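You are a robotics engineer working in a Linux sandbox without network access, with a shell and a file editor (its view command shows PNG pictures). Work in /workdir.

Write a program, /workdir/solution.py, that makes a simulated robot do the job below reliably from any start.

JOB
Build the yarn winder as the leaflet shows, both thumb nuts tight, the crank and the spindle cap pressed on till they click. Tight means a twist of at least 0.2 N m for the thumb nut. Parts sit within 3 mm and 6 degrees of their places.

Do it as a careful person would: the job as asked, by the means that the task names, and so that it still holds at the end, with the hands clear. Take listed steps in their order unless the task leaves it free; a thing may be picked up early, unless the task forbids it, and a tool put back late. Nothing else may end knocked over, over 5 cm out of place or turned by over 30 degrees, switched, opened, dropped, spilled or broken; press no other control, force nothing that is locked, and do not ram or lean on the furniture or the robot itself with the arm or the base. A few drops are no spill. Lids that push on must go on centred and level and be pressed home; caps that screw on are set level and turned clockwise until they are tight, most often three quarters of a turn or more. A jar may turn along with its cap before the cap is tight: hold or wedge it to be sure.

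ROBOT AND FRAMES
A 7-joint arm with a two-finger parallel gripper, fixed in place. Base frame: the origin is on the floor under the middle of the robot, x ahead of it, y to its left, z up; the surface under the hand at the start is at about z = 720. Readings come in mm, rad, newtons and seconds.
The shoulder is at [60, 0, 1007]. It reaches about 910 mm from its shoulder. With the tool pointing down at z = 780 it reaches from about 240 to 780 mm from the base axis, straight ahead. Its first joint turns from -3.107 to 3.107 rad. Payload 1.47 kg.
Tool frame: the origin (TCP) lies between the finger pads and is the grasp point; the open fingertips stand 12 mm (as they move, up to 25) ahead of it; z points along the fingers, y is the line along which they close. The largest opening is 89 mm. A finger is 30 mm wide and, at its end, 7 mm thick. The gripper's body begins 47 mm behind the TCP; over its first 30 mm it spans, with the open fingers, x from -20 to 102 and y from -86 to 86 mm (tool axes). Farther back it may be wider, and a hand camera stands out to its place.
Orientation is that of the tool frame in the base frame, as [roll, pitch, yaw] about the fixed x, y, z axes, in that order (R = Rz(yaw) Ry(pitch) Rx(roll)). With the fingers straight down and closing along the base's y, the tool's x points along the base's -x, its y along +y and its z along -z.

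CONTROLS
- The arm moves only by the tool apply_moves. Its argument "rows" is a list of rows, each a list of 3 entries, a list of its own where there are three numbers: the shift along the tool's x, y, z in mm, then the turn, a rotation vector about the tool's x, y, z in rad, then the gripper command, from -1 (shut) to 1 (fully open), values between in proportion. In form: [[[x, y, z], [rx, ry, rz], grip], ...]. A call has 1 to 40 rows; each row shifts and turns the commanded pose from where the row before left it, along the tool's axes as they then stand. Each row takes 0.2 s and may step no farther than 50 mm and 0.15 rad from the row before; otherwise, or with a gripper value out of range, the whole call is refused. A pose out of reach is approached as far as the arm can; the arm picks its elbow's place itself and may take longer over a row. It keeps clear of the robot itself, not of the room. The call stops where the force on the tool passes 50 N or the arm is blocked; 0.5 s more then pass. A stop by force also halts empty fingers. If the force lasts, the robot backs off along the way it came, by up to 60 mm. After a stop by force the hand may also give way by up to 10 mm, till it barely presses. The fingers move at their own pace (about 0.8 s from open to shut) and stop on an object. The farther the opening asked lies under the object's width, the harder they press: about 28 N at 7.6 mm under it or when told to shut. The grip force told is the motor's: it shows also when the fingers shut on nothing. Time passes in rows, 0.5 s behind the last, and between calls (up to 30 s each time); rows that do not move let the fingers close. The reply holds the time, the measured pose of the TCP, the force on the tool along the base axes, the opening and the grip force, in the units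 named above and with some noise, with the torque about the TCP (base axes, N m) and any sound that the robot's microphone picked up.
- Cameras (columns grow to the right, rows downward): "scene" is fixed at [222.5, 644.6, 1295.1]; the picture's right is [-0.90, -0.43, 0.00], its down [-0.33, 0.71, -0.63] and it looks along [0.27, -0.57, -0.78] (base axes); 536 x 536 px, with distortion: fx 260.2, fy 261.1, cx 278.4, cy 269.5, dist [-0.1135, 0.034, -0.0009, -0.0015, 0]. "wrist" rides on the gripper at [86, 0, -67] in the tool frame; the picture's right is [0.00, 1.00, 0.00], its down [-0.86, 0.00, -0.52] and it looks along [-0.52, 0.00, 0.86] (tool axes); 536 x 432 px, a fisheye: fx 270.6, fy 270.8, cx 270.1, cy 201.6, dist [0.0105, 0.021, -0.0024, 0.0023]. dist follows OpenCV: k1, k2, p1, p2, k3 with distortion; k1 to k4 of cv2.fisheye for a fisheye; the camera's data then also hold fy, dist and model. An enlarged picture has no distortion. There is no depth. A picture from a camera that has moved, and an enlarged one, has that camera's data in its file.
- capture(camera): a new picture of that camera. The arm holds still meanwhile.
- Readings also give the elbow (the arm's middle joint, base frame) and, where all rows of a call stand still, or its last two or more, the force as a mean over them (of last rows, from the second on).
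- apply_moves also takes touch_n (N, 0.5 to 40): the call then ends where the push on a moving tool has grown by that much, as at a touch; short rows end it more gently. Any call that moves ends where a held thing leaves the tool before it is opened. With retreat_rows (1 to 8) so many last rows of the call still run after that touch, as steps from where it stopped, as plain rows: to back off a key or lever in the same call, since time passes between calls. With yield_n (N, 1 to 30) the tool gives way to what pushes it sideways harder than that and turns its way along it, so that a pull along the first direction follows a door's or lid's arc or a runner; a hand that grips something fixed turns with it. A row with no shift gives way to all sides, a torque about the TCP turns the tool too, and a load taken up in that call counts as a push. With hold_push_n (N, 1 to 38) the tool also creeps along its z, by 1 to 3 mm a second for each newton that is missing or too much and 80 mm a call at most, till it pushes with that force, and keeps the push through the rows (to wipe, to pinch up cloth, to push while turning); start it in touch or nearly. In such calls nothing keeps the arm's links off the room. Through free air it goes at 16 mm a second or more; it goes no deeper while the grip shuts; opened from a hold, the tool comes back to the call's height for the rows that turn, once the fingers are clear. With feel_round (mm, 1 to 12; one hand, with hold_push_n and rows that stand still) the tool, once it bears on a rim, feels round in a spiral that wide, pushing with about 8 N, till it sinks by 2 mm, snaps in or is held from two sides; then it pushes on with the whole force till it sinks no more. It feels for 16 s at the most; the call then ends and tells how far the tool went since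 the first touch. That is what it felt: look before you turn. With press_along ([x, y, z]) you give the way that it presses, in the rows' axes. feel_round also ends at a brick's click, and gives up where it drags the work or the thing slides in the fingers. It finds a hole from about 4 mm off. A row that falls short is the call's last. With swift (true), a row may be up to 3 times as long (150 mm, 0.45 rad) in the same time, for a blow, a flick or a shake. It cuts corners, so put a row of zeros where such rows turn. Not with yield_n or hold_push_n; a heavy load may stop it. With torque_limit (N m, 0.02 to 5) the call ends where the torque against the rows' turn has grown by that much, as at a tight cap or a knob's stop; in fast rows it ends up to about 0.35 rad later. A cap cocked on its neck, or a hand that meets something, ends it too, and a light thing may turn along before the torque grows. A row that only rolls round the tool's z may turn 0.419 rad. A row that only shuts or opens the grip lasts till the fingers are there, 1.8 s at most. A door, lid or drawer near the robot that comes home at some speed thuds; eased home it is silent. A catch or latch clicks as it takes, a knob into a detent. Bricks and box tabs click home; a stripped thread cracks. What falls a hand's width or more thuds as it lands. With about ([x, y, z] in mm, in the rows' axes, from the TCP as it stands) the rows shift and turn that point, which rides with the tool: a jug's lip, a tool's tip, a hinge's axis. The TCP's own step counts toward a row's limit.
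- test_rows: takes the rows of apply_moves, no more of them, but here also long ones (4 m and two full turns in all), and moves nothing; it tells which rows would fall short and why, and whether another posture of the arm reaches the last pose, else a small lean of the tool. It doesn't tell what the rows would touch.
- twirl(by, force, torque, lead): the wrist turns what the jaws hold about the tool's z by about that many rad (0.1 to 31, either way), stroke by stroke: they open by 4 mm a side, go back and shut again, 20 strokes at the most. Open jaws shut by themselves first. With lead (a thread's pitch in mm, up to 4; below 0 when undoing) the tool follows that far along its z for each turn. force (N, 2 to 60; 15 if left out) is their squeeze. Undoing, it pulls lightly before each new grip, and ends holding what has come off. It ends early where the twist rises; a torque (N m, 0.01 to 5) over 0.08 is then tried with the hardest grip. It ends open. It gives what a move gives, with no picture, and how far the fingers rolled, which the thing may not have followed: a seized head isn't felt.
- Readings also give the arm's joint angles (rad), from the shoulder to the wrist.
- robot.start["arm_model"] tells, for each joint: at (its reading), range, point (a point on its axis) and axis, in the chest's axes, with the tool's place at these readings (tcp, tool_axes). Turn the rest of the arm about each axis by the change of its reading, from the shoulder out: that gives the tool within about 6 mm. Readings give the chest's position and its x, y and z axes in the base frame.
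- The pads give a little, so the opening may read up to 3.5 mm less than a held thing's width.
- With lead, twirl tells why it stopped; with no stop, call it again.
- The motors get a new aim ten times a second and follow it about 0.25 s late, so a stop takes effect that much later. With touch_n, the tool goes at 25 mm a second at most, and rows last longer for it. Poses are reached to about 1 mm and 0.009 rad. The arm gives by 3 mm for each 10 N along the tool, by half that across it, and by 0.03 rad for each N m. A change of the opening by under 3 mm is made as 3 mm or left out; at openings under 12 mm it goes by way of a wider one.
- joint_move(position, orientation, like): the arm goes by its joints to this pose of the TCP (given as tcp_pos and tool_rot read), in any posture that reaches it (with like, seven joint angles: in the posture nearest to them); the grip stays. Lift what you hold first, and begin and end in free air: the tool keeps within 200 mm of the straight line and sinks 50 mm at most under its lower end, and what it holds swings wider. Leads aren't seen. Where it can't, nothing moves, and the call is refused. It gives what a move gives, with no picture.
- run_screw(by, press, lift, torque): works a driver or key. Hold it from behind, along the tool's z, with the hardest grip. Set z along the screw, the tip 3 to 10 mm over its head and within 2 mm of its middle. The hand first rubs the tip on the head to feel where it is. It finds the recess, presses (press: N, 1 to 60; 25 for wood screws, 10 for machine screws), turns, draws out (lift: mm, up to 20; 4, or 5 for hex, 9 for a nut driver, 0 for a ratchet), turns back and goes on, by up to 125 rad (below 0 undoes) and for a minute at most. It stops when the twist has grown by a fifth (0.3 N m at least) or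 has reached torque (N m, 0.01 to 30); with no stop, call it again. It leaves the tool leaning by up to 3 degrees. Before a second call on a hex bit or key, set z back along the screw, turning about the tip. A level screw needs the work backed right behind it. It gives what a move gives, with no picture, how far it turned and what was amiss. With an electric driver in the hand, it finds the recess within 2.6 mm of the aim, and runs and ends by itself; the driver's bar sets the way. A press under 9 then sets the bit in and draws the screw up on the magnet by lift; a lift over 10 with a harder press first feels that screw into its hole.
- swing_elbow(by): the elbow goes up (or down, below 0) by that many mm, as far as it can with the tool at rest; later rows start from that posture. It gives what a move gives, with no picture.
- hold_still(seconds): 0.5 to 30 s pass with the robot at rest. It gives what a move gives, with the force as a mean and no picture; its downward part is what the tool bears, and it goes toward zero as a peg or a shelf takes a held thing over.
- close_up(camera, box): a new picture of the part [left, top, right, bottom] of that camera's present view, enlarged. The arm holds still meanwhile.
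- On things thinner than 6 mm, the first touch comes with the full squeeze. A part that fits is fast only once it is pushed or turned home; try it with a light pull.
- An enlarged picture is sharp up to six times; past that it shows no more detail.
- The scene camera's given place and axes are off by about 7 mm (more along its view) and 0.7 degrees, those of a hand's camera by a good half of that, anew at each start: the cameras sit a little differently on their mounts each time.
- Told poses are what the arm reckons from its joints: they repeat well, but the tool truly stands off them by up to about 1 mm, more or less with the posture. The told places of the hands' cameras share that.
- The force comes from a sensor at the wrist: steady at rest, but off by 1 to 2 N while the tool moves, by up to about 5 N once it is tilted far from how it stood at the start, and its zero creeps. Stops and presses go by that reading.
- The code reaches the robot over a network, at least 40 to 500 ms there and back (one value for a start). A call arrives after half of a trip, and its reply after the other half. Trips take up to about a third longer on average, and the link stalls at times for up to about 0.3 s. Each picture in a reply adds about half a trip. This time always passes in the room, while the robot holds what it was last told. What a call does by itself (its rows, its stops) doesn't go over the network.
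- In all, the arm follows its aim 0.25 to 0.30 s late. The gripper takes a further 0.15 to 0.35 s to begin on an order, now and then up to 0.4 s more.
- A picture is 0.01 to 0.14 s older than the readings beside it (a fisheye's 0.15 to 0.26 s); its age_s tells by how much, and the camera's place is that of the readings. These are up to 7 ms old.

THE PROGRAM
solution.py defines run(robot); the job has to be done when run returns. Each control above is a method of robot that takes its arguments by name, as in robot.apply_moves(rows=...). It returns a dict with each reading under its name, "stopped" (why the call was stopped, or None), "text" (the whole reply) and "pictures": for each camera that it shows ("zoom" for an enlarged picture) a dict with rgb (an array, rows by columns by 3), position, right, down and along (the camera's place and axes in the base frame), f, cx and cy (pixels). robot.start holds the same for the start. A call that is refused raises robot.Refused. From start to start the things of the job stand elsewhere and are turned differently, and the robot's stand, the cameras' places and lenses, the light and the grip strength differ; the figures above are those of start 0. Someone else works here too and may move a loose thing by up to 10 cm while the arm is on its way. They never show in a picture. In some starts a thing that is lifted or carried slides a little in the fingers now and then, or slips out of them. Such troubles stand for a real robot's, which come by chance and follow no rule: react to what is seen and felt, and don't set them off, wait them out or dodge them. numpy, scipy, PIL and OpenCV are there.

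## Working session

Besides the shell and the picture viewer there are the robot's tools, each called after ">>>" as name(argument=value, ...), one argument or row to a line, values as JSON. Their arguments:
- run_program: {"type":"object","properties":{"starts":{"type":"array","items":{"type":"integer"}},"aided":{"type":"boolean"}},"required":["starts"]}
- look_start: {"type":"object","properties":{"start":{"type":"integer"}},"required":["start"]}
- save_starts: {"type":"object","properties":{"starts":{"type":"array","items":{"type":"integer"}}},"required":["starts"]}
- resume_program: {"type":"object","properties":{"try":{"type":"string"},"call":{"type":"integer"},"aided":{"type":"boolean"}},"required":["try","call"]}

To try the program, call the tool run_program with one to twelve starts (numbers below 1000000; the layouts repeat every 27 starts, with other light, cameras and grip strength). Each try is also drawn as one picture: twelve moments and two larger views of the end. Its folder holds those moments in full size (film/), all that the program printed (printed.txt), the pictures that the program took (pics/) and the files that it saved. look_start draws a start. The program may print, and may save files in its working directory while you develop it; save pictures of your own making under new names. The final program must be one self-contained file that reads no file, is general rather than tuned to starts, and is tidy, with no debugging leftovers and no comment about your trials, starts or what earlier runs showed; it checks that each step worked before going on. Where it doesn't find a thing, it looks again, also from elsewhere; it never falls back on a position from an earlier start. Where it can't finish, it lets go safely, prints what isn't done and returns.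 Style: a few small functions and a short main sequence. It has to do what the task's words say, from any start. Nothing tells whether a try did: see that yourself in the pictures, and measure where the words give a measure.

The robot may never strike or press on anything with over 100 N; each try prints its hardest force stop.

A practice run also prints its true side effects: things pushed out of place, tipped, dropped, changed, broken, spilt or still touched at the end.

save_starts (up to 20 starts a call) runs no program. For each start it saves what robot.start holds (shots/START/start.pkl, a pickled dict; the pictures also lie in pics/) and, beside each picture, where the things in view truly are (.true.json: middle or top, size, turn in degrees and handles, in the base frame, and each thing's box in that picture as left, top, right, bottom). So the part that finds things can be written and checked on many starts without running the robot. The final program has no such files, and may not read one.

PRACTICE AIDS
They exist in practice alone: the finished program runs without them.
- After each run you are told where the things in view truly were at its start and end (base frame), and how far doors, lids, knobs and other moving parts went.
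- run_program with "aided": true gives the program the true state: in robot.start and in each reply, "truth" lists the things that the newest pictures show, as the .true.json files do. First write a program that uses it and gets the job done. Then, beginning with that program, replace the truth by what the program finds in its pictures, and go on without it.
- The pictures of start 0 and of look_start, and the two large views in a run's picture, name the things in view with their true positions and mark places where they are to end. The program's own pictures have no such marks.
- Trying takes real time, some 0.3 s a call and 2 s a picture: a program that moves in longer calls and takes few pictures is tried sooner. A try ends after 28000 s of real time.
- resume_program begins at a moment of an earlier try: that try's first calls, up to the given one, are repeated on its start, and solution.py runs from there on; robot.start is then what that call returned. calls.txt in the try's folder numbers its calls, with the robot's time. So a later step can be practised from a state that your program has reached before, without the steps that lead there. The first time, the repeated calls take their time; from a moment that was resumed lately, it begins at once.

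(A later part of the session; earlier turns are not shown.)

```bash
cd /workdir && cat src/c_vision.py src/d_search.py
```

```text
# ---------------------------------------------------------------- pictures

class View:
    """A picture, its camera, and what of the hand stands in front of it."""

    def __init__(self, picture, mount=np.eye(4), cover=()):
        left, _, right = np.linalg.svd(np.c_[picture["right"], picture["down"], picture["along"]])
        self.told = frame(picture["position"], left @ right)
        self.pose = self.told @ mount
        self.focal = np.array([picture["f"], picture.get("fy", picture["f"])])
        self.centre = np.array([picture["cx"], picture["cy"]]) - 0.5
        self.dist, self.fisheye = picture.get("dist"), picture.get("model") == "fisheye"
        self.rgb, self.cover = np.asarray(picture["rgb"]), list(cover)
        self.size = np.array(self.rgb.shape[1::-1])
        self.tone = cv2.GaussianBlur(np.sqrt(self.rgb.astype(np.float32) + 4), (0, 0), 0.8)

    def pixels(self, points):
        """Where points given in the camera's axes show."""
        x, y, z = np.moveaxis(points, -1, 0)
        k, aside = self.dist, np.hypot(x, y) + 1e-9
        if self.fisheye:
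            angle = np.arctan2(aside, z)
            scale = angle * np.polyval([*k[::-1], 1], angle ** 2) / aside
            return self.centre + self.focal * np.stack([x * scale, y * scale], -1)
        a, b = x / np.maximum(z, 1e-3), y / np.maximum(z, 1e-3)
        if k is not None:
            square = np.minimum(a * a + b * b, 4)
            scale = np.polyval([k[4], k[1], k[0], 1], square)
            a, b = (a * scale + 2 * k[2] * a * b + k[3] * (square + 2 * a * a),
                    b * scale + 2 * k[3] * a * b + k[2] * (square + 2 * b * b))
        return self.centre + self.focal * np.stack([a, b], -1)

    def project(self, points):
        return self.pixels(carry(inv(self.pose), points))

    def shows(self, pixels):
        return np.all((pixels > 3) & (pixels < self.size - 4), -1)


def sample(image, pixels):
    pixels = np.clip(pixels, -10, 5000).astype(np.float32)
    return cv2.remap(image, pixels[..., 0], pixels[..., 1], cv2.INTER_LINEAR, borderMode=cv2.BORDER_REPLICATE)


def in_sight(points, eye, things):
    """Which points the eye sees past the things, a list of (shape, pose)."""
    steps = np.r_[np.arange(0.6, 6, 0.6), np.arange(6, 30, 2), np.arange(30, 200, 4)]
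    rays = points[:, None] + unit(eye - points)[:, None] * steps[:, None]
    before_eye = steps < norm(eye - points, axis=1)[:, None] - 40
    hidden = np.zeros(len(points), bool)
    for shape, pose in things:
        local = carry(inv(pose), rays)
        for piece in shape:
            hidden |= (piece.holds(local) & before_eye).any(1)
    return ~hidden


def nearest_edges(view, pixels, normals, reach):
    """For each point, the offset along its normal to the best edge, and that edge's weight."""
    offsets = np.arange(-np.ceil(reach) - 1, np.ceil(reach) + 1.1, 0.5)
    along = normals[:, None, ::-1] * (1, -1)
    lines = pixels[:, None] + normals[:, None] * offsets[:, None]
    tone = sum(sample(view.tone, lines + k * along) for k in (-1, 0, 1)) / 3
    slope = norm(tone[:, 2:] - tone[:, :-2], axis=2)
    before, here, after, offsets = slope[:, :-2], slope[:, 1:-1], slope[:, 2:], offsets[2:-2]
    merit = ((here >= before) & (here > after)) * np.minimum(here, 1.5) * np.exp(-(offsets / reach) ** 2)
    best = np.arange(len(pixels)), merit.argmax(1)
    fine = 0.25 * (before - after)[best] / np.minimum((before - 2 * here + after)[best], -1e-6)
    return offsets[best[1]] + np.clip(fine, -0.5, 0.5), np.clip((here[best] - 0.15) / 0.5, 0, 1) * (merit[best] > 0)


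def common_shift(view, pixels, normals, reach):
    """The same for the one shift of the whole outline that lays it best on edges."""
    gap = max(1, reach / 16)
    blurred = cv2.GaussianBlur(view.tone, (0, 0), 0.7 * gap)
    shifts = np.array([s for s in product(np.arange(-16, 17) * gap, repeat=2) if np.hypot(*s) <= reach + 1])
    dx, dy = (sample(cv2.Sobel(blurred, -1, *order, scale=gap / 4), pixels[:, None] + shifts)
              for order in ((1, 0), (0, 1)))
    nx, ny = normals.T[:, :, None, None].astype(np.float32)
    across, along = norm(dx * nx + dy * ny, axis=2), norm(dx * ny - dy * nx, axis=2)
    merit = ((across - along) / (np.hypot(across, along) + 0.6)).mean(0)
    return normals @ shifts[merit.argmax()], np.ones(len(pixels))


def outline(view, shape, pose, camera, others=()):
    """The shape's edge points that the view shows, with their pixels and normals."""
    seen = inv(camera) @ pose
    points, tangents = joined([piece.edges(inv(seen)[:3, 3]) for piece in shape])
    pixels = view.pixels(carry(seen, points))
    along = unit(view.pixels(carry(seen, points + 0.1 * tangents)) - pixels)
    keep = view.shows(pixels)
    keep[keep] = in_sight(carry(pose, points[keep]), camera[:3, 3], [(shape, pose), *view.cover, *others])
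    return points[keep], pixels[keep], along[keep, ::-1] * (-1, 1)


def fit_edges(views, shape, poses, sigma, search, others=()):
    """Adjusts x, of prior spread sigma about 0, till the shape's outline lies on the views' edges.

    poses(x, view) gives the poses of shape and camera. Returns x and the share of the outline found.
    """
    sigma = np.maximum(np.array(sigma, float), 1e-6)
    x, support = np.zeros(len(sigma)), 0.0
    stages = [(common_shift, search)] * (search > 1.5)
    stages += [(nearest_edges, mm) for mm in (7, 5, 4, 3, 2.2, 1.6, 1.1, 0.7, 0.5) if mm <= max(search / 2, 1.6)]
    for finder, mm in stages:
        blocks = []
        for view in views:
            pose, camera = poses(x, view)
            points, pixels, normals = outline(view, shape, pose, camera, others)
            if len(points) < 8:
                continue
            scale = view.focal[0] / np.median(norm(carry(pose, points) - camera[:3, 3], axis=1))
            offsets, weights = finder(view, pixels, normals, max(2, mm * scale))
            moved = [view.pixels(carry(inv(c) @ p, points)) for p, c in (poses(x + d, view) for d in np.diag(sigma / 100))]
            slopes = ((np.array(moved) - pixels) * normals).sum(2).T * 100
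            blocks.append(np.c_[offsets, slopes, weights] / np.r_[[max(scale, 2)] * (len(x) + 1), 1])
        if not blocks:
            return x, 0.0
        rows = np.vstack(blocks)
        offsets, slopes, strength, change = rows[:, 0], rows[:, 1:-1], rows[:, -1], np.zeros(len(x))
        for k in range(6):
            width = max(0.15, (2 * mm if finder is common_shift else mm / 2) * 0.7 ** k)
            weights = strength / (1 + ((offsets - slopes @ change) / width) ** 2) ** 2 / 0.4 ** 2
            change = np.linalg.solve(slopes.T * weights @ slopes + np.eye(len(x)), slopes.T * weights @ offsets - x / sigma)
        x = x + change * sigma
        support = np.mean(strength * (abs(offsets - slopes @ change) < 0.3))
    return x, support


def fit_pose(views, shape, guess, sigma, search=0, others=()):
    """The shape's pose near guess; sigma holds the freedom along and about its own axes."""
    x, support = fit_edges(views, shape, lambda x, view: (guess @ nudge(x), view.pose), sigma, search, others)
    return guess @ nudge(x), support


# ---------------------------------------------------------------- searching by colour

# Hue (degrees) and its spread, then the ranges of saturation and of brightness against the table's.
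COLOURS = {
    "red": (-3, 14, (0.55, 3), (-1, 2)), "blue": (132, 22, (0.25, 3), (-1, 2)),
    "tan": (-58, 13, (0.22, 0.7), (0.15, 2)), "brown": (-42, 15, (0.2, 0.9), (-1.2, 0.4)),
    "yellow": (-80, 10, (0.85, 3), (-0.8, 2)), "brass": (-77, 11, (0.45, 1.4), (-0.6, 2)),
    "purple": (58, 25, (0.3, 3), (-1.2, 2)), "orange": (-48, 13, (0.62, 3), (-0.5, 2)),
    "black": (0, 1e4, (-1, 0.1), (-4, -0.25)), "grey": (0, 1e4, (-1, 0.1), (-0.5, 3)),
    "glare": (0, 1e4, (-1, 0.22), (0.9, 4)), "table": (-140, 35, (0.085, 0.33), (-1.6, 0.7))}


def within(value, limits, softness):
    return np.clip(np.minimum(value - limits[0], limits[1] - value) / softness + 0.5, 0, 1)


@lru_cache(maxsize=16)
def tints(view):
    """Hue, saturation and brightness of each pixel, with the green table as the measure."""
    logs = np.log(cv2.GaussianBlur(view.rgb.astype(np.float32), (0, 0), 0.8) + 4)
    greenish = (logs[..., 1] > np.maximum(logs[..., 0] + 0.08, logs[..., 2] + 0.02)) & (logs[..., 1] > 3.3)
    logs -= np.median(logs[greenish] if greenish.any() else logs.reshape(-1, 3), 0)
    red, green, blue = np.moveaxis(logs, -1, 0)
    chroma = (red - green - 0.13) + 1j * (blue - green - 0.11)
    return np.angle(chroma), abs(chroma), logs.max(-1)


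@lru_cache(maxsize=64)
def likeness(view, colour):
    hue, saturation, brightness = tints(view)
    middle, width, saturations, brightnesses = COLOURS[colour]
    like = (np.exp(-(wrap(hue - middle * DEG) / (1.5 * width * DEG)) ** 4) * within(brightness, brightnesses, 0.2)
            * within(saturation, saturations, 0.05 + 0.15 * saturation)).astype(np.float32)
    return np.maximum(like, 0.85 * likeness(view, "glare")) if colour == "brass" else like


class Grid:
    """Square cells over the table."""

    def __init__(self, centre, half, cell=2.0):
        self.cell, self.count = cell, 2 * int(half / cell) + 1
        self.corner = np.array(centre[:2]) - cell * (self.count // 2)
        self.places = self.corner + cell * np.moveaxis(np.indices((self.count, self.count)), 0, -1)

    def cells(self, points):
        index = np.clip(np.rint((points[..., :2] - self.corner) / self.cell).astype(int), 0, self.count - 1)
        return index[..., 0], index[..., 1]

    def level(self, height):
        return np.dstack([self.places, np.full((self.count, self.count), TABLE + height)])


def uncovered(view, things=()):
    """1 where the picture shows neither the hand nor one of the things, else 0."""
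    mask = np.ones(view.rgb.shape[:2], np.float32)
    for shape, pose in (*view.cover, *things):
        for piece in shape:
            points = carry(inv(view.pose) @ pose, skin((piece,), 8))
            points = points[(points[:, 2] > 0) & (norm(points, axis=1) > 40)]
            if len(points) > 2:
                cv2.fillConvexPoly(mask, cv2.convexHull(np.clip(view.pixels(points), -2000, 2000).astype(np.int32)), 0)
    mask[[0, -1]] = mask[:, [0, -1]] = 0
    return cv2.erode(mask, np.ones((7, 7)))


class Scan:
    """What some views show of level slices over a grid."""

    def __init__(self, views, grid, things=()):
        self.views, self.grid = views, grid
        self.masks = [uncovered(view, things) for view in views]
        self.pixels = lru_cache(maxsize=None)(
            lambda height: [view.project(grid.level(height)).astype(np.float32) for view in views])
        self.slice = lru_cache(maxsize=None)(self.mean_likeness)

    def per_view(self, colour, height):
        """For each view, the likeness to the colour and whether it sees the cell at all."""
        pixels = self.pixels(height)
        return (np.array([sample(likeness(view, colour), at) for view, at in zip(self.views, pixels)]),
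                np.array([sample(mask, at) for mask, at in zip(self.masks, pixels)]))

    def mean_likeness(self, colour, height):
        like, seen = self.per_view(colour, height)
        return (like * seen).sum(0) / np.maximum(seen.sum(0), 1)

    def scores(self, shape, attitude):
        """For each cell, how well the shape's colours show there, and not round about."""
        total = np.zeros((self.grid.count,) * 2, np.float32)
        for colour, points, weight in probes(shape, attitude):
            for point in points:
                layer = self.slice(colour, 8 * int(np.clip(point[2], 0, 150) // 8) + 4)
                total += weight / len(points) * np.roll(layer, np.rint(-point[:2] / self.grid.cell).astype(int), (0, 1))
        return total

    def best(self, shape, attitudes, prior=1.0):
        """Yields (score, pose) for the places where the shape may stand, the likeliest first."""
        scores = np.array([self.scores(shape, attitude) for attitude in attitudes])
        top = scores.max(0) * prior
        while top.max() > 0.2:
            cell = np.unravel_index(top.argmax(), top.shape)
            yield top[cell], shift(*self.grid.places[cell], TABLE) @ attitudes[scores[:, cell[0], cell[1]].argmax()]
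            top[norm(self.grid.places - self.grid.places[cell], axis=2) < 25] = 0


def probes(shape, attitude):
    """Yields (colour, points, weight): points just within the shape, then points just round it."""
    colours = sorted({piece.colour for piece in shape} - {None})
    for colour in colours:
        points = carry(attitude, skin(tuple(piece for piece in shape if piece.colour == colour), 3))
        rim = cv2.convexHull(points[:, :2].astype(np.float32))[:, 0]
        points = points[np.random.default_rng(0).choice(len(points), 300)]
        outward = np.c_[unit(points[:, :2] - rim.mean(0)), np.zeros(len(points))]
        around = points + 7 * outward
        around = around[[cv2.pointPolygonTest(rim, tuple(point[:2]), True) < -4 for point in around]]
        yield colour, (points - 3 * outward)[:50], 1 / len(colours)
        yield colour, around[:40], -1 / len(colours)


def turned(attitude, count):
    return [turn(z=2 * np.pi * k / count) @ attitude for k in range(count)]
```

```bash
cd /workdir && cat src/e_arm.py src/f_room.py src/g_plan.py
```

```text
# ---------------------------------------------------------------- the arm

UPPER_ARM, FOREARM = 297.7, 351.2


class Slipped(Trouble):
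    """The part has left the fingers."""


def wrist_for(pose):
    flange = pose[:3, 3] - 246.8 * pose[:3, 2]
    inward = SHOULDER - flange
    return flange + 76 * unit(inward - (inward @ pose[:3, 2]) * pose[:3, 2])


def stretch(pose):
    """The distance from shoulder to wrist that a pose needs."""
    return norm(wrist_for(pose) - SHOULDER)


def elbow_for(pose):
    """The highest place that the elbow can take at this pose."""
    way, far = unit(wrist_for(pose) - SHOULDER), stretch(pose)
    along = np.clip((UPPER_ARM ** 2 - FOREARM ** 2 + far ** 2) / (2 * far), -UPPER_ARM, UPPER_ARM)
    return SHOULDER + along * way + np.sqrt(UPPER_ARM ** 2 - along ** 2) * unit(Z - way[2] * way)


def wrist_bend(pose):
    """The sine of the hand's downward bend against the forearm; the wrist flips over at zero."""
    wrist = wrist_for(pose)
    across = unit(np.cross(Z, wrist - SHOULDER))
    return pose[:3, 2] @ carry(turn(*across * 102.7 * DEG), unit(wrist - elbow_for(pose)))


def eased(pose, bend):
    """The pose with so much less lean that the wrist keeps this bend."""
    while wrist_bend(pose) < bend and lean_of(pose) > 0:
        pose = pose @ turn(y=-2 * DEG)
    return pose


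def forearm_at(pose):
    """Points round the wrist and the forearm, with the elbow up."""
    ball = np.vstack([circle(72 * np.cos(angle), -72 * np.sin(angle), count=16)[0] for angle in (0, 0.6, 1.2)])
    return (np.linspace(wrist_for(pose), elbow_for(pose), 16)[:12, None] + ball).reshape(-1, 3)


def twist(pose):
    """Roughly the angle of the last joint in the usual posture."""
    return wrap(bearing(pose[:3, 3]) - heading_of(pose))


def between(start, goal, pace=1.0):
    """Poses a row apart from start to goal; the wrist turns the way that its last joint allows."""
    swing = wrap(bearing(goal[:3, 3]) - bearing(start[:3, 3])) - twist(goal) + twist(start)
    if abs(wrap(swing)) < 0.5 and abs(swing) > np.pi and min(abs(twist(start)), abs(twist(goal))) > 2.95:
        swing = wrap(swing)
    rest, way = step_of(inv(start) @ turn(z=-swing) @ goal)[3:], goal[:3, 3] - start[:3, 3]
    count = max(1, int(np.ceil(max(norm(way) / 40, (abs(swing) + norm(rest)) / 0.14) / pace)))
    return [frame(start[:3, 3] + way * k, (turn(z=swing * k) @ start @ turn(*rest * k))[:3, :3])
            for k in np.arange(1, count + 1) / count]


class Arm:
    def __init__(self, robot):
        self.robot, self.opening, self.mount = robot, OPEN, np.eye(4)
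        self.part, self.held, self.part_width = None, None, 0.0     # the part in the hand, and its pose there
        self.clicked = False
        self.note(robot.start)
        self.aim, self.settled, self.landings = self.pose, True, 0
        self.lens = View(robot.start["pictures"]["wrist"])
        self.camera = inv(self.pose) @ self.lens.told

    def note(self, reply):
        self.reply, self.width = reply, reply["grip_width"]
        self.clicked |= any(sound in str(reply.get("heard")) for sound in ("snap", "click"))
        self.pose = frame(reply["tcp_pos"], Rotation.from_euler("xyz", reply["tool_rot"]).as_matrix())

    def check_hold(self):
        gone = self.width < max(self.part_width - 6, self.part_width / 2) or "left the tool" in str(self.reply["stopped"])
        if self.part and gone:
            raise Slipped("it slipped from the fingers")

    def rows(self, poses):
        steps = [step_of(inv(a) @ b) for a, b in zip([self.aim, *poses], poses)]
        return [[step[:3].tolist(), step[3:].tolist(), 2 * self.opening / OPEN - 1] for step in steps]

    def follow(self, poses, **options):
        """Moves through the poses; tells whether the last one was reached with no stop.

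        The robot doesn't tell its commanded pose, so aim is drawn toward where free moves land.
        """
        self.settled, start = False, self.aim
        for k in range(0, len(poses), 40):
            self.note(self.robot.apply_moves(rows=self.rows(poses[k:k + 40]), **options))
            self.aim = poses[k:k + 40][-1]
            miss = step_of(inv(self.aim) @ self.pose)
            if self.reply["stopped"] or "hold_push_n" in options or norm(miss[:3]) > 6 or norm(miss[3:]) > 0.06:
                self.aim_here()
                self.check_hold()
                return False
        self.check_hold()
        if not options and norm(step_of(inv(start) @ self.aim) * (1, 1, 1, 30, 30, 30)) > 15:
            self.landings += 1
            self.aim = self.aim @ nudge(miss * max(1 / (self.landings + 0.5), 0.25))
        return True

    def aim_here(self):
        self.aim, self.landings = self.pose, 0

    def line(self, goal, pace=1.0, **options):
        return self.follow(between(self.aim, goal, pace), **options)

    def settle(self, goal):
        """Rises to the goal's height, goes over to it, and takes out a miss that is more than the usual scatter."""
        level = shift(z=goal[2, 3] - self.aim[2, 3]) @ self.aim
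        self.follow([*between(self.aim, level), *between(level, goal)])
        for _ in range(2):
            if norm(step_of(inv(goal) @ self.pose) * (1, 1, 0, 70, 70, 70)) > 0.8:
                self.aim = self.pose
                self.line(goal)

    def can_follow(self, poses):
        return not self.robot.test_rows(rows=self.rows(poses)).get("would fall short")

    def take_posture(self, goal):
        """Goes by the joints to a pose in free air, with the elbow up."""
        usual = [bearing(goal[:3, 3]), 0, 0, 1.9, 0, 1.2, twist(goal)]
        angles = Rotation.from_matrix(goal[:3, :3]).as_euler("xyz")
        self.note(self.robot.joint_move(position=goal[:3, 3].tolist(), orientation=angles.tolist(),
                                        like=[float(angle) for angle in usual]))
        self.aim, self.settled, self.landings = goal, False, 0

    def tangled(self):
        joints = self.reply["joint angles"]
        return abs(joints[2]) > 1.9 or abs(joints[4]) > 2 or abs(wrap(joints[6] - twist(self.pose))) > 2

    def raise_elbow(self):
        sag = elbow_for(self.pose)[2] - self.reply["elbow"][2]
        if sag > 40:
            self.note(self.robot.swing_elbow(by=float(sag)))
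            self.settled = False

    def push(self, force, poses=(), **options):
        """Bears straight down with this force, at rest or through the poses."""
        self.follow(poses or [self.aim] * 10, hold_push_n=force, press_along=(-self.aim[2, :3]).tolist(), **options)

    def set_fingers(self, opening):
        self.opening = float(np.clip(opening, 0, OPEN))
        self.follow([self.aim])

    def rest(self):
        if not self.settled:
            self.note(self.robot.hold_still(seconds=0.5))
            self.settled = True

    def look(self, target=None, field=None):
        """The wrist camera's view, enlarged to a field round a target if one is given."""
        self.rest()
        cover = [(hand_shape(round(self.width), round(fingertip(self.width))), self.pose)]
        if target is None:
            return View(self.robot.capture(camera="wrist")["pictures"]["wrist"], self.mount, cover)
        target = carry(inv(self.pose @ self.camera @ self.mount), target)
        half = np.clip(self.lens.focal[0] * field / norm(target) / 2, 30, 210)
        centre = np.clip(self.lens.pixels(target), half, self.lens.size - half)
        box = [int(value) for value in (*(centre - half), *(centre + half))]
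        return View(self.robot.close_up(camera="wrist", box=box)["pictures"]["zoom"], self.mount, cover)

    def viewpoint(self, target, distance, heading, lean):
        """The pose of the tool from which its camera looks straight at the target."""
        camera = tool((0, 0, 0), heading, lean) @ self.camera
        return tool(target - distance * camera[:3, 2] - camera[:3, 3], heading, lean)


# ---------------------------------------------------------------- the room

def grown(image, mm, cell):
    size = 2 * int(round(mm / cell)) + 1
    return cv2.dilate(image, cv2.getStructuringElement(cv2.MORPH_ELLIPSE, (size, size)))


def distance_to(mask, cell):
    return cell * cv2.distanceTransform((~mask).astype(np.uint8), cv2.DIST_L2, 5)


def blobs(mask, least):
    """The connected parts of a mask that have at least so many cells."""
    _, labels, stats, _ = cv2.connectedComponentsWithStats(mask.astype(np.uint8))
    return mask & (stats[labels, cv2.CC_STAT_AREA] >= least)


class Room:
    """The table's walls, the known things on it, and a height for whatever else stands there."""

    def __init__(self, base):
        self.base, self.grid = base, Grid(base[:3, 3], 500)
        self.things, self.handled, self.dropped = {"base": (BASE, base)}, set(), set()
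        self.walls, self.top, self.hidden, self.bulky, self.clutter = [], None, None, None, None

    def measure(self, scan):
        like, seen = scan.per_view("table", 0)
        green = cv2.morphologyEx(((like * seen).max(0) > 0.6).astype(np.uint8), cv2.MORPH_OPEN, np.ones((4, 4)))
        green = blobs(green > 0, 3000)
        hull = cv2.convexHull(np.argwhere(green)[:, ::-1].astype(np.int32))
        self.top = cv2.fillConvexPoly(np.zeros(green.shape, np.uint8), hull, 1) > 0
        self.hidden = ~green & (distance_to(~self.top, self.grid.cell) > 16)
        thick = distance_to(distance_to(~self.hidden, self.grid.cell) > 65, self.grid.cell) < 95
        self.bulky = self.hidden & thick
        corners = self.grid.places[tuple(cv2.approxPolyDP(hull, 2.5, True)[:, 0, ::-1].T)]
        self.walls = []
        for a, b in zip(corners, np.roll(corners, 1, 0)):
            inward = unit(np.array([a[1] - b[1], b[0] - a[0], 0]))
            inward *= np.sign(inward[:2] @ (self.base[:2, 3] - a))
            if norm(b - a) > 220 and inward[:2] @ (SHOULDER[:2] - a) > 100:
                self.walls.append((inward, inward[:2] @ a - 5))

    def relief(self, things):
        heights = np.zeros(self.grid.places.shape[:2], np.float32)
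        for shape, pose in things:
            points = carry(pose, skin(shape, 1.5))
            np.maximum.at(heights, self.grid.cells(points), points[:, 2] - TABLE)
        return heights

    def note(self, part, pose):
        """Notes where a part is; one that sits in its holder tells the holder's place too."""
        self.things[part], level = (part.shape, pose), pose[2, 2] > 0.99
        if self.clutter is not None:
            self.clutter[(distance_to(self.relief([(part.shape, pose)]) > 0, self.grid.cell) < 12) & ~self.bulky] = 0
        if part is BRIDGE and level and abs(pose[2, 3] - TABLE - 10) < 1:
            self.things["rest"] = BRIDGE_REST, shift(z=-10) @ pose
        if part in GUIDES and level and abs(pose[2, 3] - TABLE - 8) < 1 and not self.covers(pose):
            ways = [pose @ turn(z=angle) @ inv(GUIDE_SOCKETS[part]) for angle in (0, np.pi)]
            last = self.things.get("block", (None, ways[0]))[1]
            self.things["block"] = GUIDE_BLOCK, max(ways, key=lambda way: way[:3, 0] @ last[:3, 0])

    def covers(self, pose):
        """Whether the pose is over the base."""
        return bool(BASE[0].holds((inv(self.base) @ pose)[:3, 3] * (1, 1, 0) + Z))

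    def others(self, *left_out):
        return [thing for key, thing in self.things.items() if key not in left_out]

    def size_up_clutter(self, views):
        """Small unknown things count as 45 mm high; big ones rise toward the back, like the leaflet."""
        unexplained = Scan(views, self.grid, self.others()).per_view("table", 0)[1].max(0) > 0.9
        known = distance_to(self.relief(self.others()) > 1, self.grid.cell)
        unknown = self.hidden & (known > 3) & (self.bulky | blobs(self.hidden & unexplained & (known > 8), 25))
        self.clutter, behind = 45 * unknown.astype(np.float32), unknown & self.bulky
        for depth in range(0, 96, 4):
            behind = behind & np.roll(unknown, np.rint(self.base[:2, 1] * depth / self.grid.cell).astype(int), (0, 1))
            self.clutter = np.maximum(self.clutter, behind * np.float32(2.8 * (depth + 4)))


def with_arm(pose, body):
    return np.vstack([carry(pose, body), forearm_at(pose)])


class Space:
    """Tells how near points come to the walls and to the given things."""

    def __init__(self, room, things, clutter=True):
        self.grid, self.walls = room.grid, room.walls
        heights = np.maximum(room.relief(things), room.clutter * clutter)
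        self.maps = {mm: TABLE + grown(heights, mm, self.grid.cell) for mm in (2, 6, 12, 22)}

    def depth(self, points, margin):
        """How far the points lie under the things' tops, with the things widened by the margin."""
        return (self.maps[margin][self.grid.cells(points)] - points[:, 2]).max()

    def wall_gap(self, points):
        return min([(points @ inward).min() - offset for inward, offset in self.walls], default=np.inf)

    def risk(self, points):
        gap = self.wall_gap(points)
        for margin, risk in ((12, 0), (6, 1), (2, 4)):
            if gap > margin + 2 and self.depth(points, margin) < -0.9:
                return risk
        return np.inf

    def freed(self, pose, body):
        """The pose drawn in from the walls and from the arm's limit, and raised clear of all things."""
        start = pose
        for _ in range(3):
            inward = unit((SHOULDER - pose[:3, 3]) * (1, 1, 0))
            pose = shift(*inward * 1.15 * max(stretch(pose) - 641, 0)) @ pose
            for inward, offset in self.walls:
                pose = shift(*inward * max(20 + offset - (with_arm(pose, body) @ inward).min(), 0)) @ pose
            pose = shift(z=max(self.depth(with_arm(pose, body), 22) + 20, start[2, 3] - pose[2, 3])) @ pose
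        return pose

    def route(self, start, goal, body):
        """Poses that carry the body from over start to over goal, rising once and sinking once."""
        bend = min(wrist_bend(start), wrist_bend(goal), 0.6) - 0.03
        poses = [self.freed(eased(pose, bend), body) for pose in (start, *between(start, goal))]
        needed = np.array([pose[2, 3] for pose in poses])
        needed[1:-1] = np.max([needed[:-2], needed[1:-1], needed[2:]], 0)
        heights = np.minimum(np.maximum.accumulate(needed), np.maximum.accumulate(needed[::-1])[::-1])
        return [shift(z=height - pose[2, 3]) @ pose for pose, height in zip(poses, heights)]


@lru_cache(maxsize=None)
def hand_points(opening, width):
    """The hand's surface at this opening, with the fingers as long as they get in closing to width."""
    return skin(hand_shape(opening, max(fingertip(opening), fingertip(width))), 5)


def hand_at(pose, opening, width):
    """These points at a pose; those far from the fingertips are set lower, as they are less well known."""
    points = hand_points(opening, width)
    return carry(pose, points) + np.outer(0.05 * np.minimum(points[:, 2] - 10, 0), Z)


def limb_at(pose, opening, width):
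    return np.vstack([hand_at(pose, opening, width), forearm_at(pose)])


# ---------------------------------------------------------------- choosing a grasp

# Where a thing may meet the pads: across them, and back from their tips.
ASIDES, DEPTHS = (0, -7, 7, -12, 12), (18, 15, 13, 11.5, 10.5, 9.5, 8.5, 7, 5.5, 4.2, 3.2)


@dataclass
class Plan:
    cost: float
    width: float
    opening: float          # of the fingers as they come down
    pick: np.ndarray        # the tool's pose as it takes the part
    place: np.ndarray       # and as it puts it down


def opening_for(width):
    return min(width + 15, OPEN)


def workable(pose):
    """Whether the hand leans no farther than it can over a table."""
    return -51 * DEG < lean_of(pose) < 81 * DEG and abs(pose[2, 1]) < 0.45


def awkwardness(pose):
    if not workable(pose) or abs(twist(pose)) > 2.85:
        return np.inf
    lean, bend = lean_of(pose), wrist_bend(pose)
    reach = max(stretch(pose), stretch(shift(z=50) @ pose))
    if reach > 643 or bend < 0.15:
        return np.inf
    leaning = 4 * lean ** 2 + 2 * abs(lean) + 3 * max(-lean, 0) + 60 * pose[2, 1] ** 2
    return leaning + 0.25 * twist(pose) ** 2 + max(reach - 625, 0) / 10 + 10 * max(0.35 - bend, 0)


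def play(aside, depth, lean):
    """How far a thing that meets the pads there can slide down before it is out of them."""
    return min(depth / np.cos(lean), (16 + np.sign(lean) * aside) / max(abs(np.sin(lean)), 0.01))


def grasps(room, part, grips, poses):
    """Yields (cost, width, the tool's pose in the part's frame) for the deepest grasps
    that keep the hand off the part and off the table at each of the part's poses."""
    spaces = [Space(room, [(part.shape, pose)], False) for pose in poses]
    sides = (1,) if part.turns > 1 and all(pose[2, 2] > 0.99 for pose in poses) else (1, -1)
    for rank, (point, line, width) in enumerate(grips):
        ahead = -Z if line[2] == 0 else X
        for side, angle, aside in product(sides, range(0, 360, 10), ASIDES):
            axes = frame(point, np.c_[np.cross(side * line, ahead), side * line, ahead]) @ turn(y=angle * DEG)
            if not all(workable(pose @ axes) for pose in poses):
                continue
            options = ((depth, axes @ shift(-aside, 0, depth - fingertip(width))) for depth in DEPTHS)
            free = (option for option in options if all(
                space.depth(hand_at(pose @ option[1], opening_for(width), width), 2) < -1.2
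                for pose, space in zip(poses, spaces)))
            for depth, grasp in islice(free, 0, 7, 2):
                hold = np.mean([40 / play(aside, depth, lean_of(pose @ axes)) for pose in poses])
                yield min(rank, 2) + hold + aside ** 2 / 80, width, grasp


def easiest(poses, grasp, width, space, openings=()):
    """Of the part's poses, each given as (cost, pose), the one where this grasp is easiest.

    Gives the cost, the tool's pose and the opening; narrower openings than the usual one may be offered.
    """
    best = np.inf, None, None
    for cost, k in sorted((cost + awkwardness(pose @ grasp), k) for k, (cost, pose) in enumerate(poses)):
        for extra, opening in zip((0, 3), (opening_for(width), *openings)):
            if cost + extra < best[0]:
                total = cost + extra + space.risk(limb_at(poses[k][1] @ grasp, opening, width))
                best = min(best, (total, poses[k][1] @ grasp, opening), key=lambda entry: entry[0])
    return best


def plans(room, part, grips, goals):
    """Ways to take the part from where it lies to one of the goals, (cost, pose), the best first."""
    here, space, found = room.things[part][1], Space(room, room.others(part)), []
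    starts = sorted([(0, here @ turn(z=2 * np.pi * k / part.turns)) for k in range(part.turns)],
                    key=lambda start: round(abs(start[1][2, 1]), 2))
    sides = [starts[0][1], starts[0][1] @ turn(z=np.pi)][:1 + (part.turns > 1 and here[2, 2] < 0.99)]
    options = [option for side in sides for option in grasps(room, part, grips, (side, goals[0][1]))]
    for cost, width, grasp in sorted(options, key=lambda option: option[0] + 6 * lean_of(goals[0][1] @ option[2]) ** 2):
        limit = found[-1].cost if len(found) > 5 else np.inf
        if cost < limit:
            taking, pick, opening = easiest(starts, grasp, width, space, [min(width + 6, OPEN)])
            if cost + taking < limit:
                putting, place, _ = easiest(goals, grasp, width, space)
                found += [Plan(cost + taking + putting, width, opening, pick, place)] * (place is not None)
                found = sorted(found, key=lambda plan: plan.cost)[:6]
    return found
```

```bash
cd /workdir && cat src/h_bench.py
```

```text
# ---------------------------------------------------------------- finding things

UPRIGHT = np.eye(4)
CRANK_LYING = [shift(z=12) @ turn(x=4.2 * DEG) @ turn(y=side * 92 * DEG) for side in (-1, 1)]
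GUIDE_STAND = (*GUIDE_BLOCK, *[Rod([(24, 8), (56, 8)], colour, x) for colour, x in (("purple", 30), ("orange", -30))])


def resting(part, rotation):
    """The part turned so, with its lowest point at zero."""
    return shift(z=-carry(rotation, skin(part.shape, 2))[:, 2].min()) @ rotation


def laid_out(part):
    """The attitudes in which the part may be laid out."""
    if part is CRANK:
        return [*CRANK_LYING, UPRIGHT]
    return [shift(z=10)] if part is BRIDGE else [shift(z=8)] if part in GUIDES else [UPRIGHT]


def fallen(part):
    """The attitudes in which it may come to rest after a fall, the most upright first."""
    if part is CRANK:
        return [UPRIGHT, *CRANK_LYING]
    return [UPRIGHT] * (part not in GUIDES) + [resting(part, turn(y=tilt * DEG)) for tilt in part.tilts]


def all_turns(part, attitudes):
    """These attitudes, in all the turns about the vertical that differ in their colours."""
    count = 72 if part is BRIDGE else 36 if part is CRANK else 24
    return [way for attitude in attitudes
            for way in turned(attitude, count if part.turns == 1 or abs(attitude[2, 2]) < 0.99 else 1)]


def calibrate(arm, views, base, searches):
    """Fits the base's pose and the wrist camera's mount together; gives the pose and the fit's support."""
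    for search in searches:
        base = shift(z=TABLE - base[2, 3]) @ base
        x, support = fit_edges(views, BASE, lambda x, view: (base @ nudge(x), view.told @ arm.mount @ nudge(x[6:])),
                               [8, 8, 0.4, 0, 0, 0.05, 4, 4, 6, 0.01, 0.01, 0.01], search)
        base, arm.mount = base @ nudge(x), arm.mount @ nudge(x[6:])
    return base, support


def table_bearing(robot):
    """The way from the shoulder to the middle of the table within reach."""
    scan = Scan([View(robot.start["pictures"]["scene"])], Grid(SHOULDER, 700, 10))
    green = (scan.slice("table", 0) > 0.6) & (norm(scan.grid.places - SHOULDER[:2], axis=2) < 700)
    if green.sum() < 200:
        raise Trouble("the table is not in sight")
    return bearing(np.median(scan.grid.places[green], 0))


def find_base(arm):
    ahead = table_bearing(arm.robot)
    for swing in (0, -20, 20):
        way = ahead + swing * DEG
        view = arm.viewpoint((*SHOULDER[:2] + 520 * np.array([np.cos(way), np.sin(way)]), TABLE), 480, way, 28 * DEG)
        if swing == 0:
            spot = view[:3, 3] - 80 * np.array([np.cos(way), np.sin(way), 0])
            arm.line(frame(spot, (turn(z=way - bearing(arm.pose[:3, 3])) @ arm.pose)[:3, :3]))
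            arm.take_posture(tool(spot, way))
        arm.line(view)
        wide = arm.look()
        for score, guess in islice(Scan([wide], Grid(view[:3, 3], 450, 4)).best(BASE, turned(UPRIGHT, 60)), 1):
            if score > 0.62:
                return fit_pose([wide], BASE, guess, [8, 8, 6, 0, 0, 0.06], 14)[0]
    raise Trouble("the base is not in sight")


def overview(arm, base, enlarged=True):
    """Wide views of the table and enlarged ones of the base, from three sides and high above all things."""
    wide, near = [], []
    for x, y, distance, swing, lean in ((-20, -60, 430, 0, 28), (-90, -20, 410, 90, 18), (130, -40, 410, -90, 18)):
        target = carry(base, (x, y, 0))
        arm.line(arm.viewpoint(target, distance, bearing(target) + swing * DEG, lean * DEG))
        wide.append(arm.look())
        near += [arm.look(carry(base, (22, 0, 22)), 370)] if enlarged else []
    return wide, near


def likeliest(room, scan, shape, ways, left_out=(), prior=1.0):
    """Yields (score, pose) for free places of the table where the shape seems to be."""
    free = room.top & ~room.bulky & (grown(room.relief(room.others(*left_out)), 6, room.grid.cell) < 1)
    far = norm(scan.grid.places - room.base[:2, 3], axis=2)
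    return scan.best(shape, ways, free[room.grid.cells(scan.grid.places)] * prior * np.clip(1.6 - far / 500, 0, 1))


def take_stock(room, views):
    """Finds the loose parts, the most distinct first, and then what else stands about."""
    scan = Scan(views, room.grid)
    room.measure(scan)
    for _, pose in islice(likeliest(room, scan, GUIDE_STAND, turned(UPRIGHT, 60)), 1):
        room.note(GUIDES[0], pose @ GUIDE_SOCKETS[GUIDES[0]])
        room.note(GUIDES[1], pose @ GUIDE_SOCKETS[GUIDES[1]])
    for part in (RED, BLUE, PLATTER, CONE, SPINDLE, BRIDGE, CRANK, *NUTS, CAP):
        for _, pose in islice(likeliest(room, scan, part.shape, all_turns(part, laid_out(part))), 1):
            room.note(part, pose)
    room.size_up_clutter(views)


def survey(arm):
    base = find_base(arm)
    wide, near = overview(arm, base)
    base, support = calibrate(arm, near, base, (14, 14, 8, 3))
    if support < 0.45:
        raise Trouble("the base does not look as it should")
    for view in wide:
        view.pose = view.told @ arm.mount
    room = Room(base)
    take_stock(room, wide)
    for x, swing in ((-40, 140), (90, 60), (-30, -50), (80, -140)):
        target = carry(base, (x, 0, 22))
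        if approach(arm, room, arm.viewpoint(target, 240, bearing(target) - swing * DEG, 0)):
            near.append(arm.look(target, 240))
    room.base = calibrate(arm, near, base, (3, 0))[0]
    room.things["base"] = BASE, room.base
    return room


def body(arm):
    """Points of the hand, and of the part that it holds, in the tool's frame."""
    points = hand_points(int(max(arm.width, arm.opening)), 20)
    return np.vstack([points, carry(arm.held, skin(arm.part.shape, 4))]) if arm.part else points


def approach(arm, room, goal):
    """Travels over all things to the nearest free pose above the goal."""
    route = Space(room, room.others()).route(arm.aim, goal, body(arm))
    lifted = shift(z=route[0][2, 3] - arm.aim[2, 3]) @ arm.aim
    if lifted[2, 3] > arm.aim[2, 3] + 1:
        arm.line(lifted)
    arrived = arm.follow([pose for a, b in zip([arm.aim, *route], route) for pose in between(a, b, 1.05)])
    arm.raise_elbow()
    return arrived


def untangle(arm, room):
    """Brings the arm back to its usual posture, high over the base."""
    approach(arm, room, shift(z=60) @ arm.aim)
    arm.line(shift(z=max(TABLE + 380 - arm.aim[2, 3], 0)) @ arm.aim)
    way = bearing(room.base[:3, 3])
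    arm.take_posture(tool((*SHOULDER[:2] + 400 * np.array([np.cos(way), np.sin(way)]), TABLE + 380), way))


def inspect(arm, room, target, unlike=()):
    """Takes the camera to where it looks down on the target, from another side than the given views."""
    if arm.tangled():
        untangle(arm, room)
    space, best = Space(room, room.others()), (np.inf, None)
    for swing, lean in product(range(-90, 91, 30), (0, 14, 28, 40)):
        wish = arm.viewpoint(target, 270, bearing(target) + swing * DEG, lean * DEG)
        pose = space.freed(wish, body(arm))
        cost = (norm(pose[:3, 3] - wish[:3, 3]) + abs(lean - 20) + 15 * abs(twist(pose) - twist(arm.aim))
                + abs(swing) / 6 + 400 * max(0.35 - wrist_bend(pose), 0)
                + sum(max(170 - norm((pose @ arm.camera - view.pose)[:3, 3]), 0) for view in unlike))
        best = min(best, (cost, pose), key=lambda entry: entry[0])
    approach(arm, room, best[1])


@lru_cache(maxsize=None)
def extent(part):
    points = skin(part.shape, 4)
    return (points.min(0) + points.max(0)) / 2, norm(np.ptp(points, axis=0))


def middle(part, pose):
    return carry(pose, extent(part)[0])


def about(part, pose, step):
    """The pose shifted, and turned about the part's middle, along the base frame's axes."""
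    centre = middle(part, pose)
    return shift(*centre) @ nudge(step) @ shift(*-centre) @ pose


def fit_part(views, room, part, guess, search, sink=0.1, tilt=0.0):
    """Fits a resting part, which may lie higher or lower by about sink and lean by about tilt.

    A pose at which most of the part would be hidden gets less support.
    """
    spin, others = 0 if part.round and abs(guess[2, 2]) > 0.99 else 0.1, room.others(part)
    x, support = fit_edges(views, part.shape, lambda x, view: (about(part, guess, x), view.pose),
                           [5, 5, sink, tilt, tilt, spin], search, others)
    pose = about(part, guess, x)
    seen, whole = (sum(len(outline(view, part.shape, pose, view.pose, things)[0]) for view in views)
                   for things in (others, ()))
    return pose, support * min(1, seen / (0.45 * whole + 1))


def best_fit(views, room, part, guesses, search, **freedom):
    best = max((fit_part(views, room, part, guess, search, **freedom) for guess in guesses), key=lambda fit: fit[1])
    return max(best, fit_part(views, room, part, best[0], search, **freedom), key=lambda fit: fit[1])


def level_or_askew(views, room, part, guesses, search, sinks, tilt):
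    """Fits the part as resting level, unless a tilted pose explains the views clearly better."""
    level = best_fit(views, room, part, guesses, search, sink=sinks[0])
    askew = best_fit(views, room, part, [level[0]] if level[1] > 0.5 else guesses, search, sink=sinks[1], tilt=tilt)
    return askew if askew[1] > level[1] + 0.08 else level


def close_look(arm, part, pose, margin=30):
    return arm.look(middle(part, pose), 0.85 * extent(part)[1] + margin)


def spins(part, pose):
    """The turns that a part's colours leave open."""
    if part is CRANK:
        return [about(part, pose, (0, 0, 0, 0, 0, angle * DEG)) for angle in (0, -4, 4)]
    count, period = (1, 0) if part.round else (2, 2) if part is BRIDGE else (3, 2 / part.turns)
    count *= 2 if part in GUIDES else 1
    return [pose @ turn(z=np.pi * period * k / count) for k in range(count)]


def as_left(arm, room, part):
    """The part's pose, if it is where the hand left it; on the base it is looked at from two sides."""
    last = room.things[part][1]
    views = [close_look(arm, part, last)]
    if room.covers(last):
        inspect(arm, room, middle(part, last), views)
        views.append(close_look(arm, part, last))
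    pose, support = level_or_askew(views, room, part, spins(part, last), 3, [3 * room.covers(last)] * 2, 0.05)
    return pose if support > 0.37 else None


def surroundings(arm, place, radius):
    """A wide view's scan round a place, and weights that favour the cells near it."""
    scan = Scan([arm.look()], Grid(place, radius + 130))
    far = norm(scan.grid.places - place[:2], axis=2)
    return scan, np.clip(1 - far / 600, 0, 1) * (far < radius)


def as_laid_out(arm, room, part):
    """The pose of an untouched part, at or near the place where it was last seen."""
    scan, prior = surroundings(arm, room.things[part][1][:3, 3], 150)
    holder = "rest" if part is BRIDGE else "block" if part in GUIDES else None
    for _, guess in islice(likeliest(room, scan, part.shape, all_turns(part, laid_out(part)), (part, holder), prior), 2):
        pose, support = best_fit([close_look(arm, part, guess)], room, part, spins(part, guess), 7)
        if support > 0.35:
            return pose
    return None


def perches(room, scan, part, attitudes, prior):
    """Poses in which the part may lie in these attitudes, on the table or on the work, the likeliest first."""
    cells, relief, found = room.grid.cells(scan.grid.places), room.relief(room.others(part, "rest")), []
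    possible = room.top & (room.clutter < (1 if part in room.handled else 46))
    for level in (0, 22, 35, 46):
        spots = (possible & (abs(relief - level) < 3))[cells] * prior
        if spots.sum() > 10:
            found += islice(scan.best(part.shape, [shift(z=level) @ way for way in attitudes], spots), 3)
    return [pose for _, pose in sorted(found, key=lambda entry: -entry[0])]


def identify(arm, room, part, guess):
    """Looks at a place from two sides and tries all the ways in which the part may lie there."""
    centre, views, guesses = middle(part, guess), [], [guess]
    for _ in range(2):
        inspect(arm, room, centre, views)
        views.append(close_look(arm, part, guess, 80))
    scan = Scan(views, Grid(centre, 200))
    prior = norm(scan.grid.places - centre[:2], axis=2) < 30 + extent(part)[1] / 2
    for attitude in fallen(part) + laid_out(part)[:part is BRIDGE or part in GUIDES]:
        ways = all_turns(part, [attitude])
        for sector in np.array_split(ways, min(4, len(ways))):
            guesses += perches(room, scan, part, list(sector), prior)[:1]
    guesses = [spun for guess in guesses for spun in spins(part, guess)]
    best = level_or_askew(views, room, part, guesses, 10, (0.1, 8), 0.25)
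    if 0.25 < best[1] < 0.62:
        leaning = [about(part, best[0], (0, 0, 3, *0.5 * way[:3, 0])) for way in turned(UPRIGHT, 6)]
        best = max(best, best_fit(views, room, part, leaning, 6, sink=8, tilt=0.25), key=lambda fit: fit[1])
    return best


def best_identified(arm, room, part, guesses, least):
    """Identifies the guesses' places in turn, till the part is beyond doubt; a twin's place is left out."""
    tried, best = [pose[:2, 3] for other, (_, pose) in room.things.items() if other in NUTS and other is not part], (None, least)
    for guess in guesses:
        if best[1] < 0.5 and all(norm(middle(part, guess)[:2] - place) > 20 for place in tried):
            best = max(best, identify(arm, room, part, guess), key=lambda fit: fit[1])
            tried.append(middle(part, guess)[:2])
    return best[0]


def as_fallen(arm, room, part):
    """The part's pose, however it lies near the place where it left the hand."""
    scan, prior = surroundings(arm, room.things[part][1][:3, 3], 180)
    guesses = perches(room, scan, part, all_turns(part, fallen(part) + laid_out(part)), prior)
    return best_identified(arm, room, part, guesses[:2], 0.5)


def anywhere(arm, room, part):
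    """Searches the whole table for a part that has fallen or was not seen."""
    last = room.things.pop(part, (None, room.base))[1]
    last = last if part in room.handled else room.base
    untangle(arm, room)
    scan = Scan(overview(arm, room.base, False)[0], Grid(room.base[:3, 3], 480, 3))
    prior = np.clip(1 - norm(scan.grid.places - last[:2, 3], axis=2) / 1200, 0, 1)
    guesses = perches(room, scan, part, all_turns(part, fallen(part) + laid_out(part)), prior)[:6]
    return best_identified(arm, room, part, [last] * (part in room.handled and room.covers(last)) + guesses, 0.36)


def locate(arm, room, part):
    """Looks for the part where it is expected, and then farther afield."""
    searches = [anywhere]
    if part in room.things:
        inspect(arm, room, middle(part, room.things[part][1]))
        searches[:0] = [as_fallen] if part in room.dropped else [as_left, as_fallen] if part in room.handled else [as_laid_out]
    for search in searches:
        pose = search(arm, room, part)
        if pose is not None:
            room.dropped.discard(part)
            return room.note(part, pose)
    raise Trouble("it is nowhere to be seen")
```

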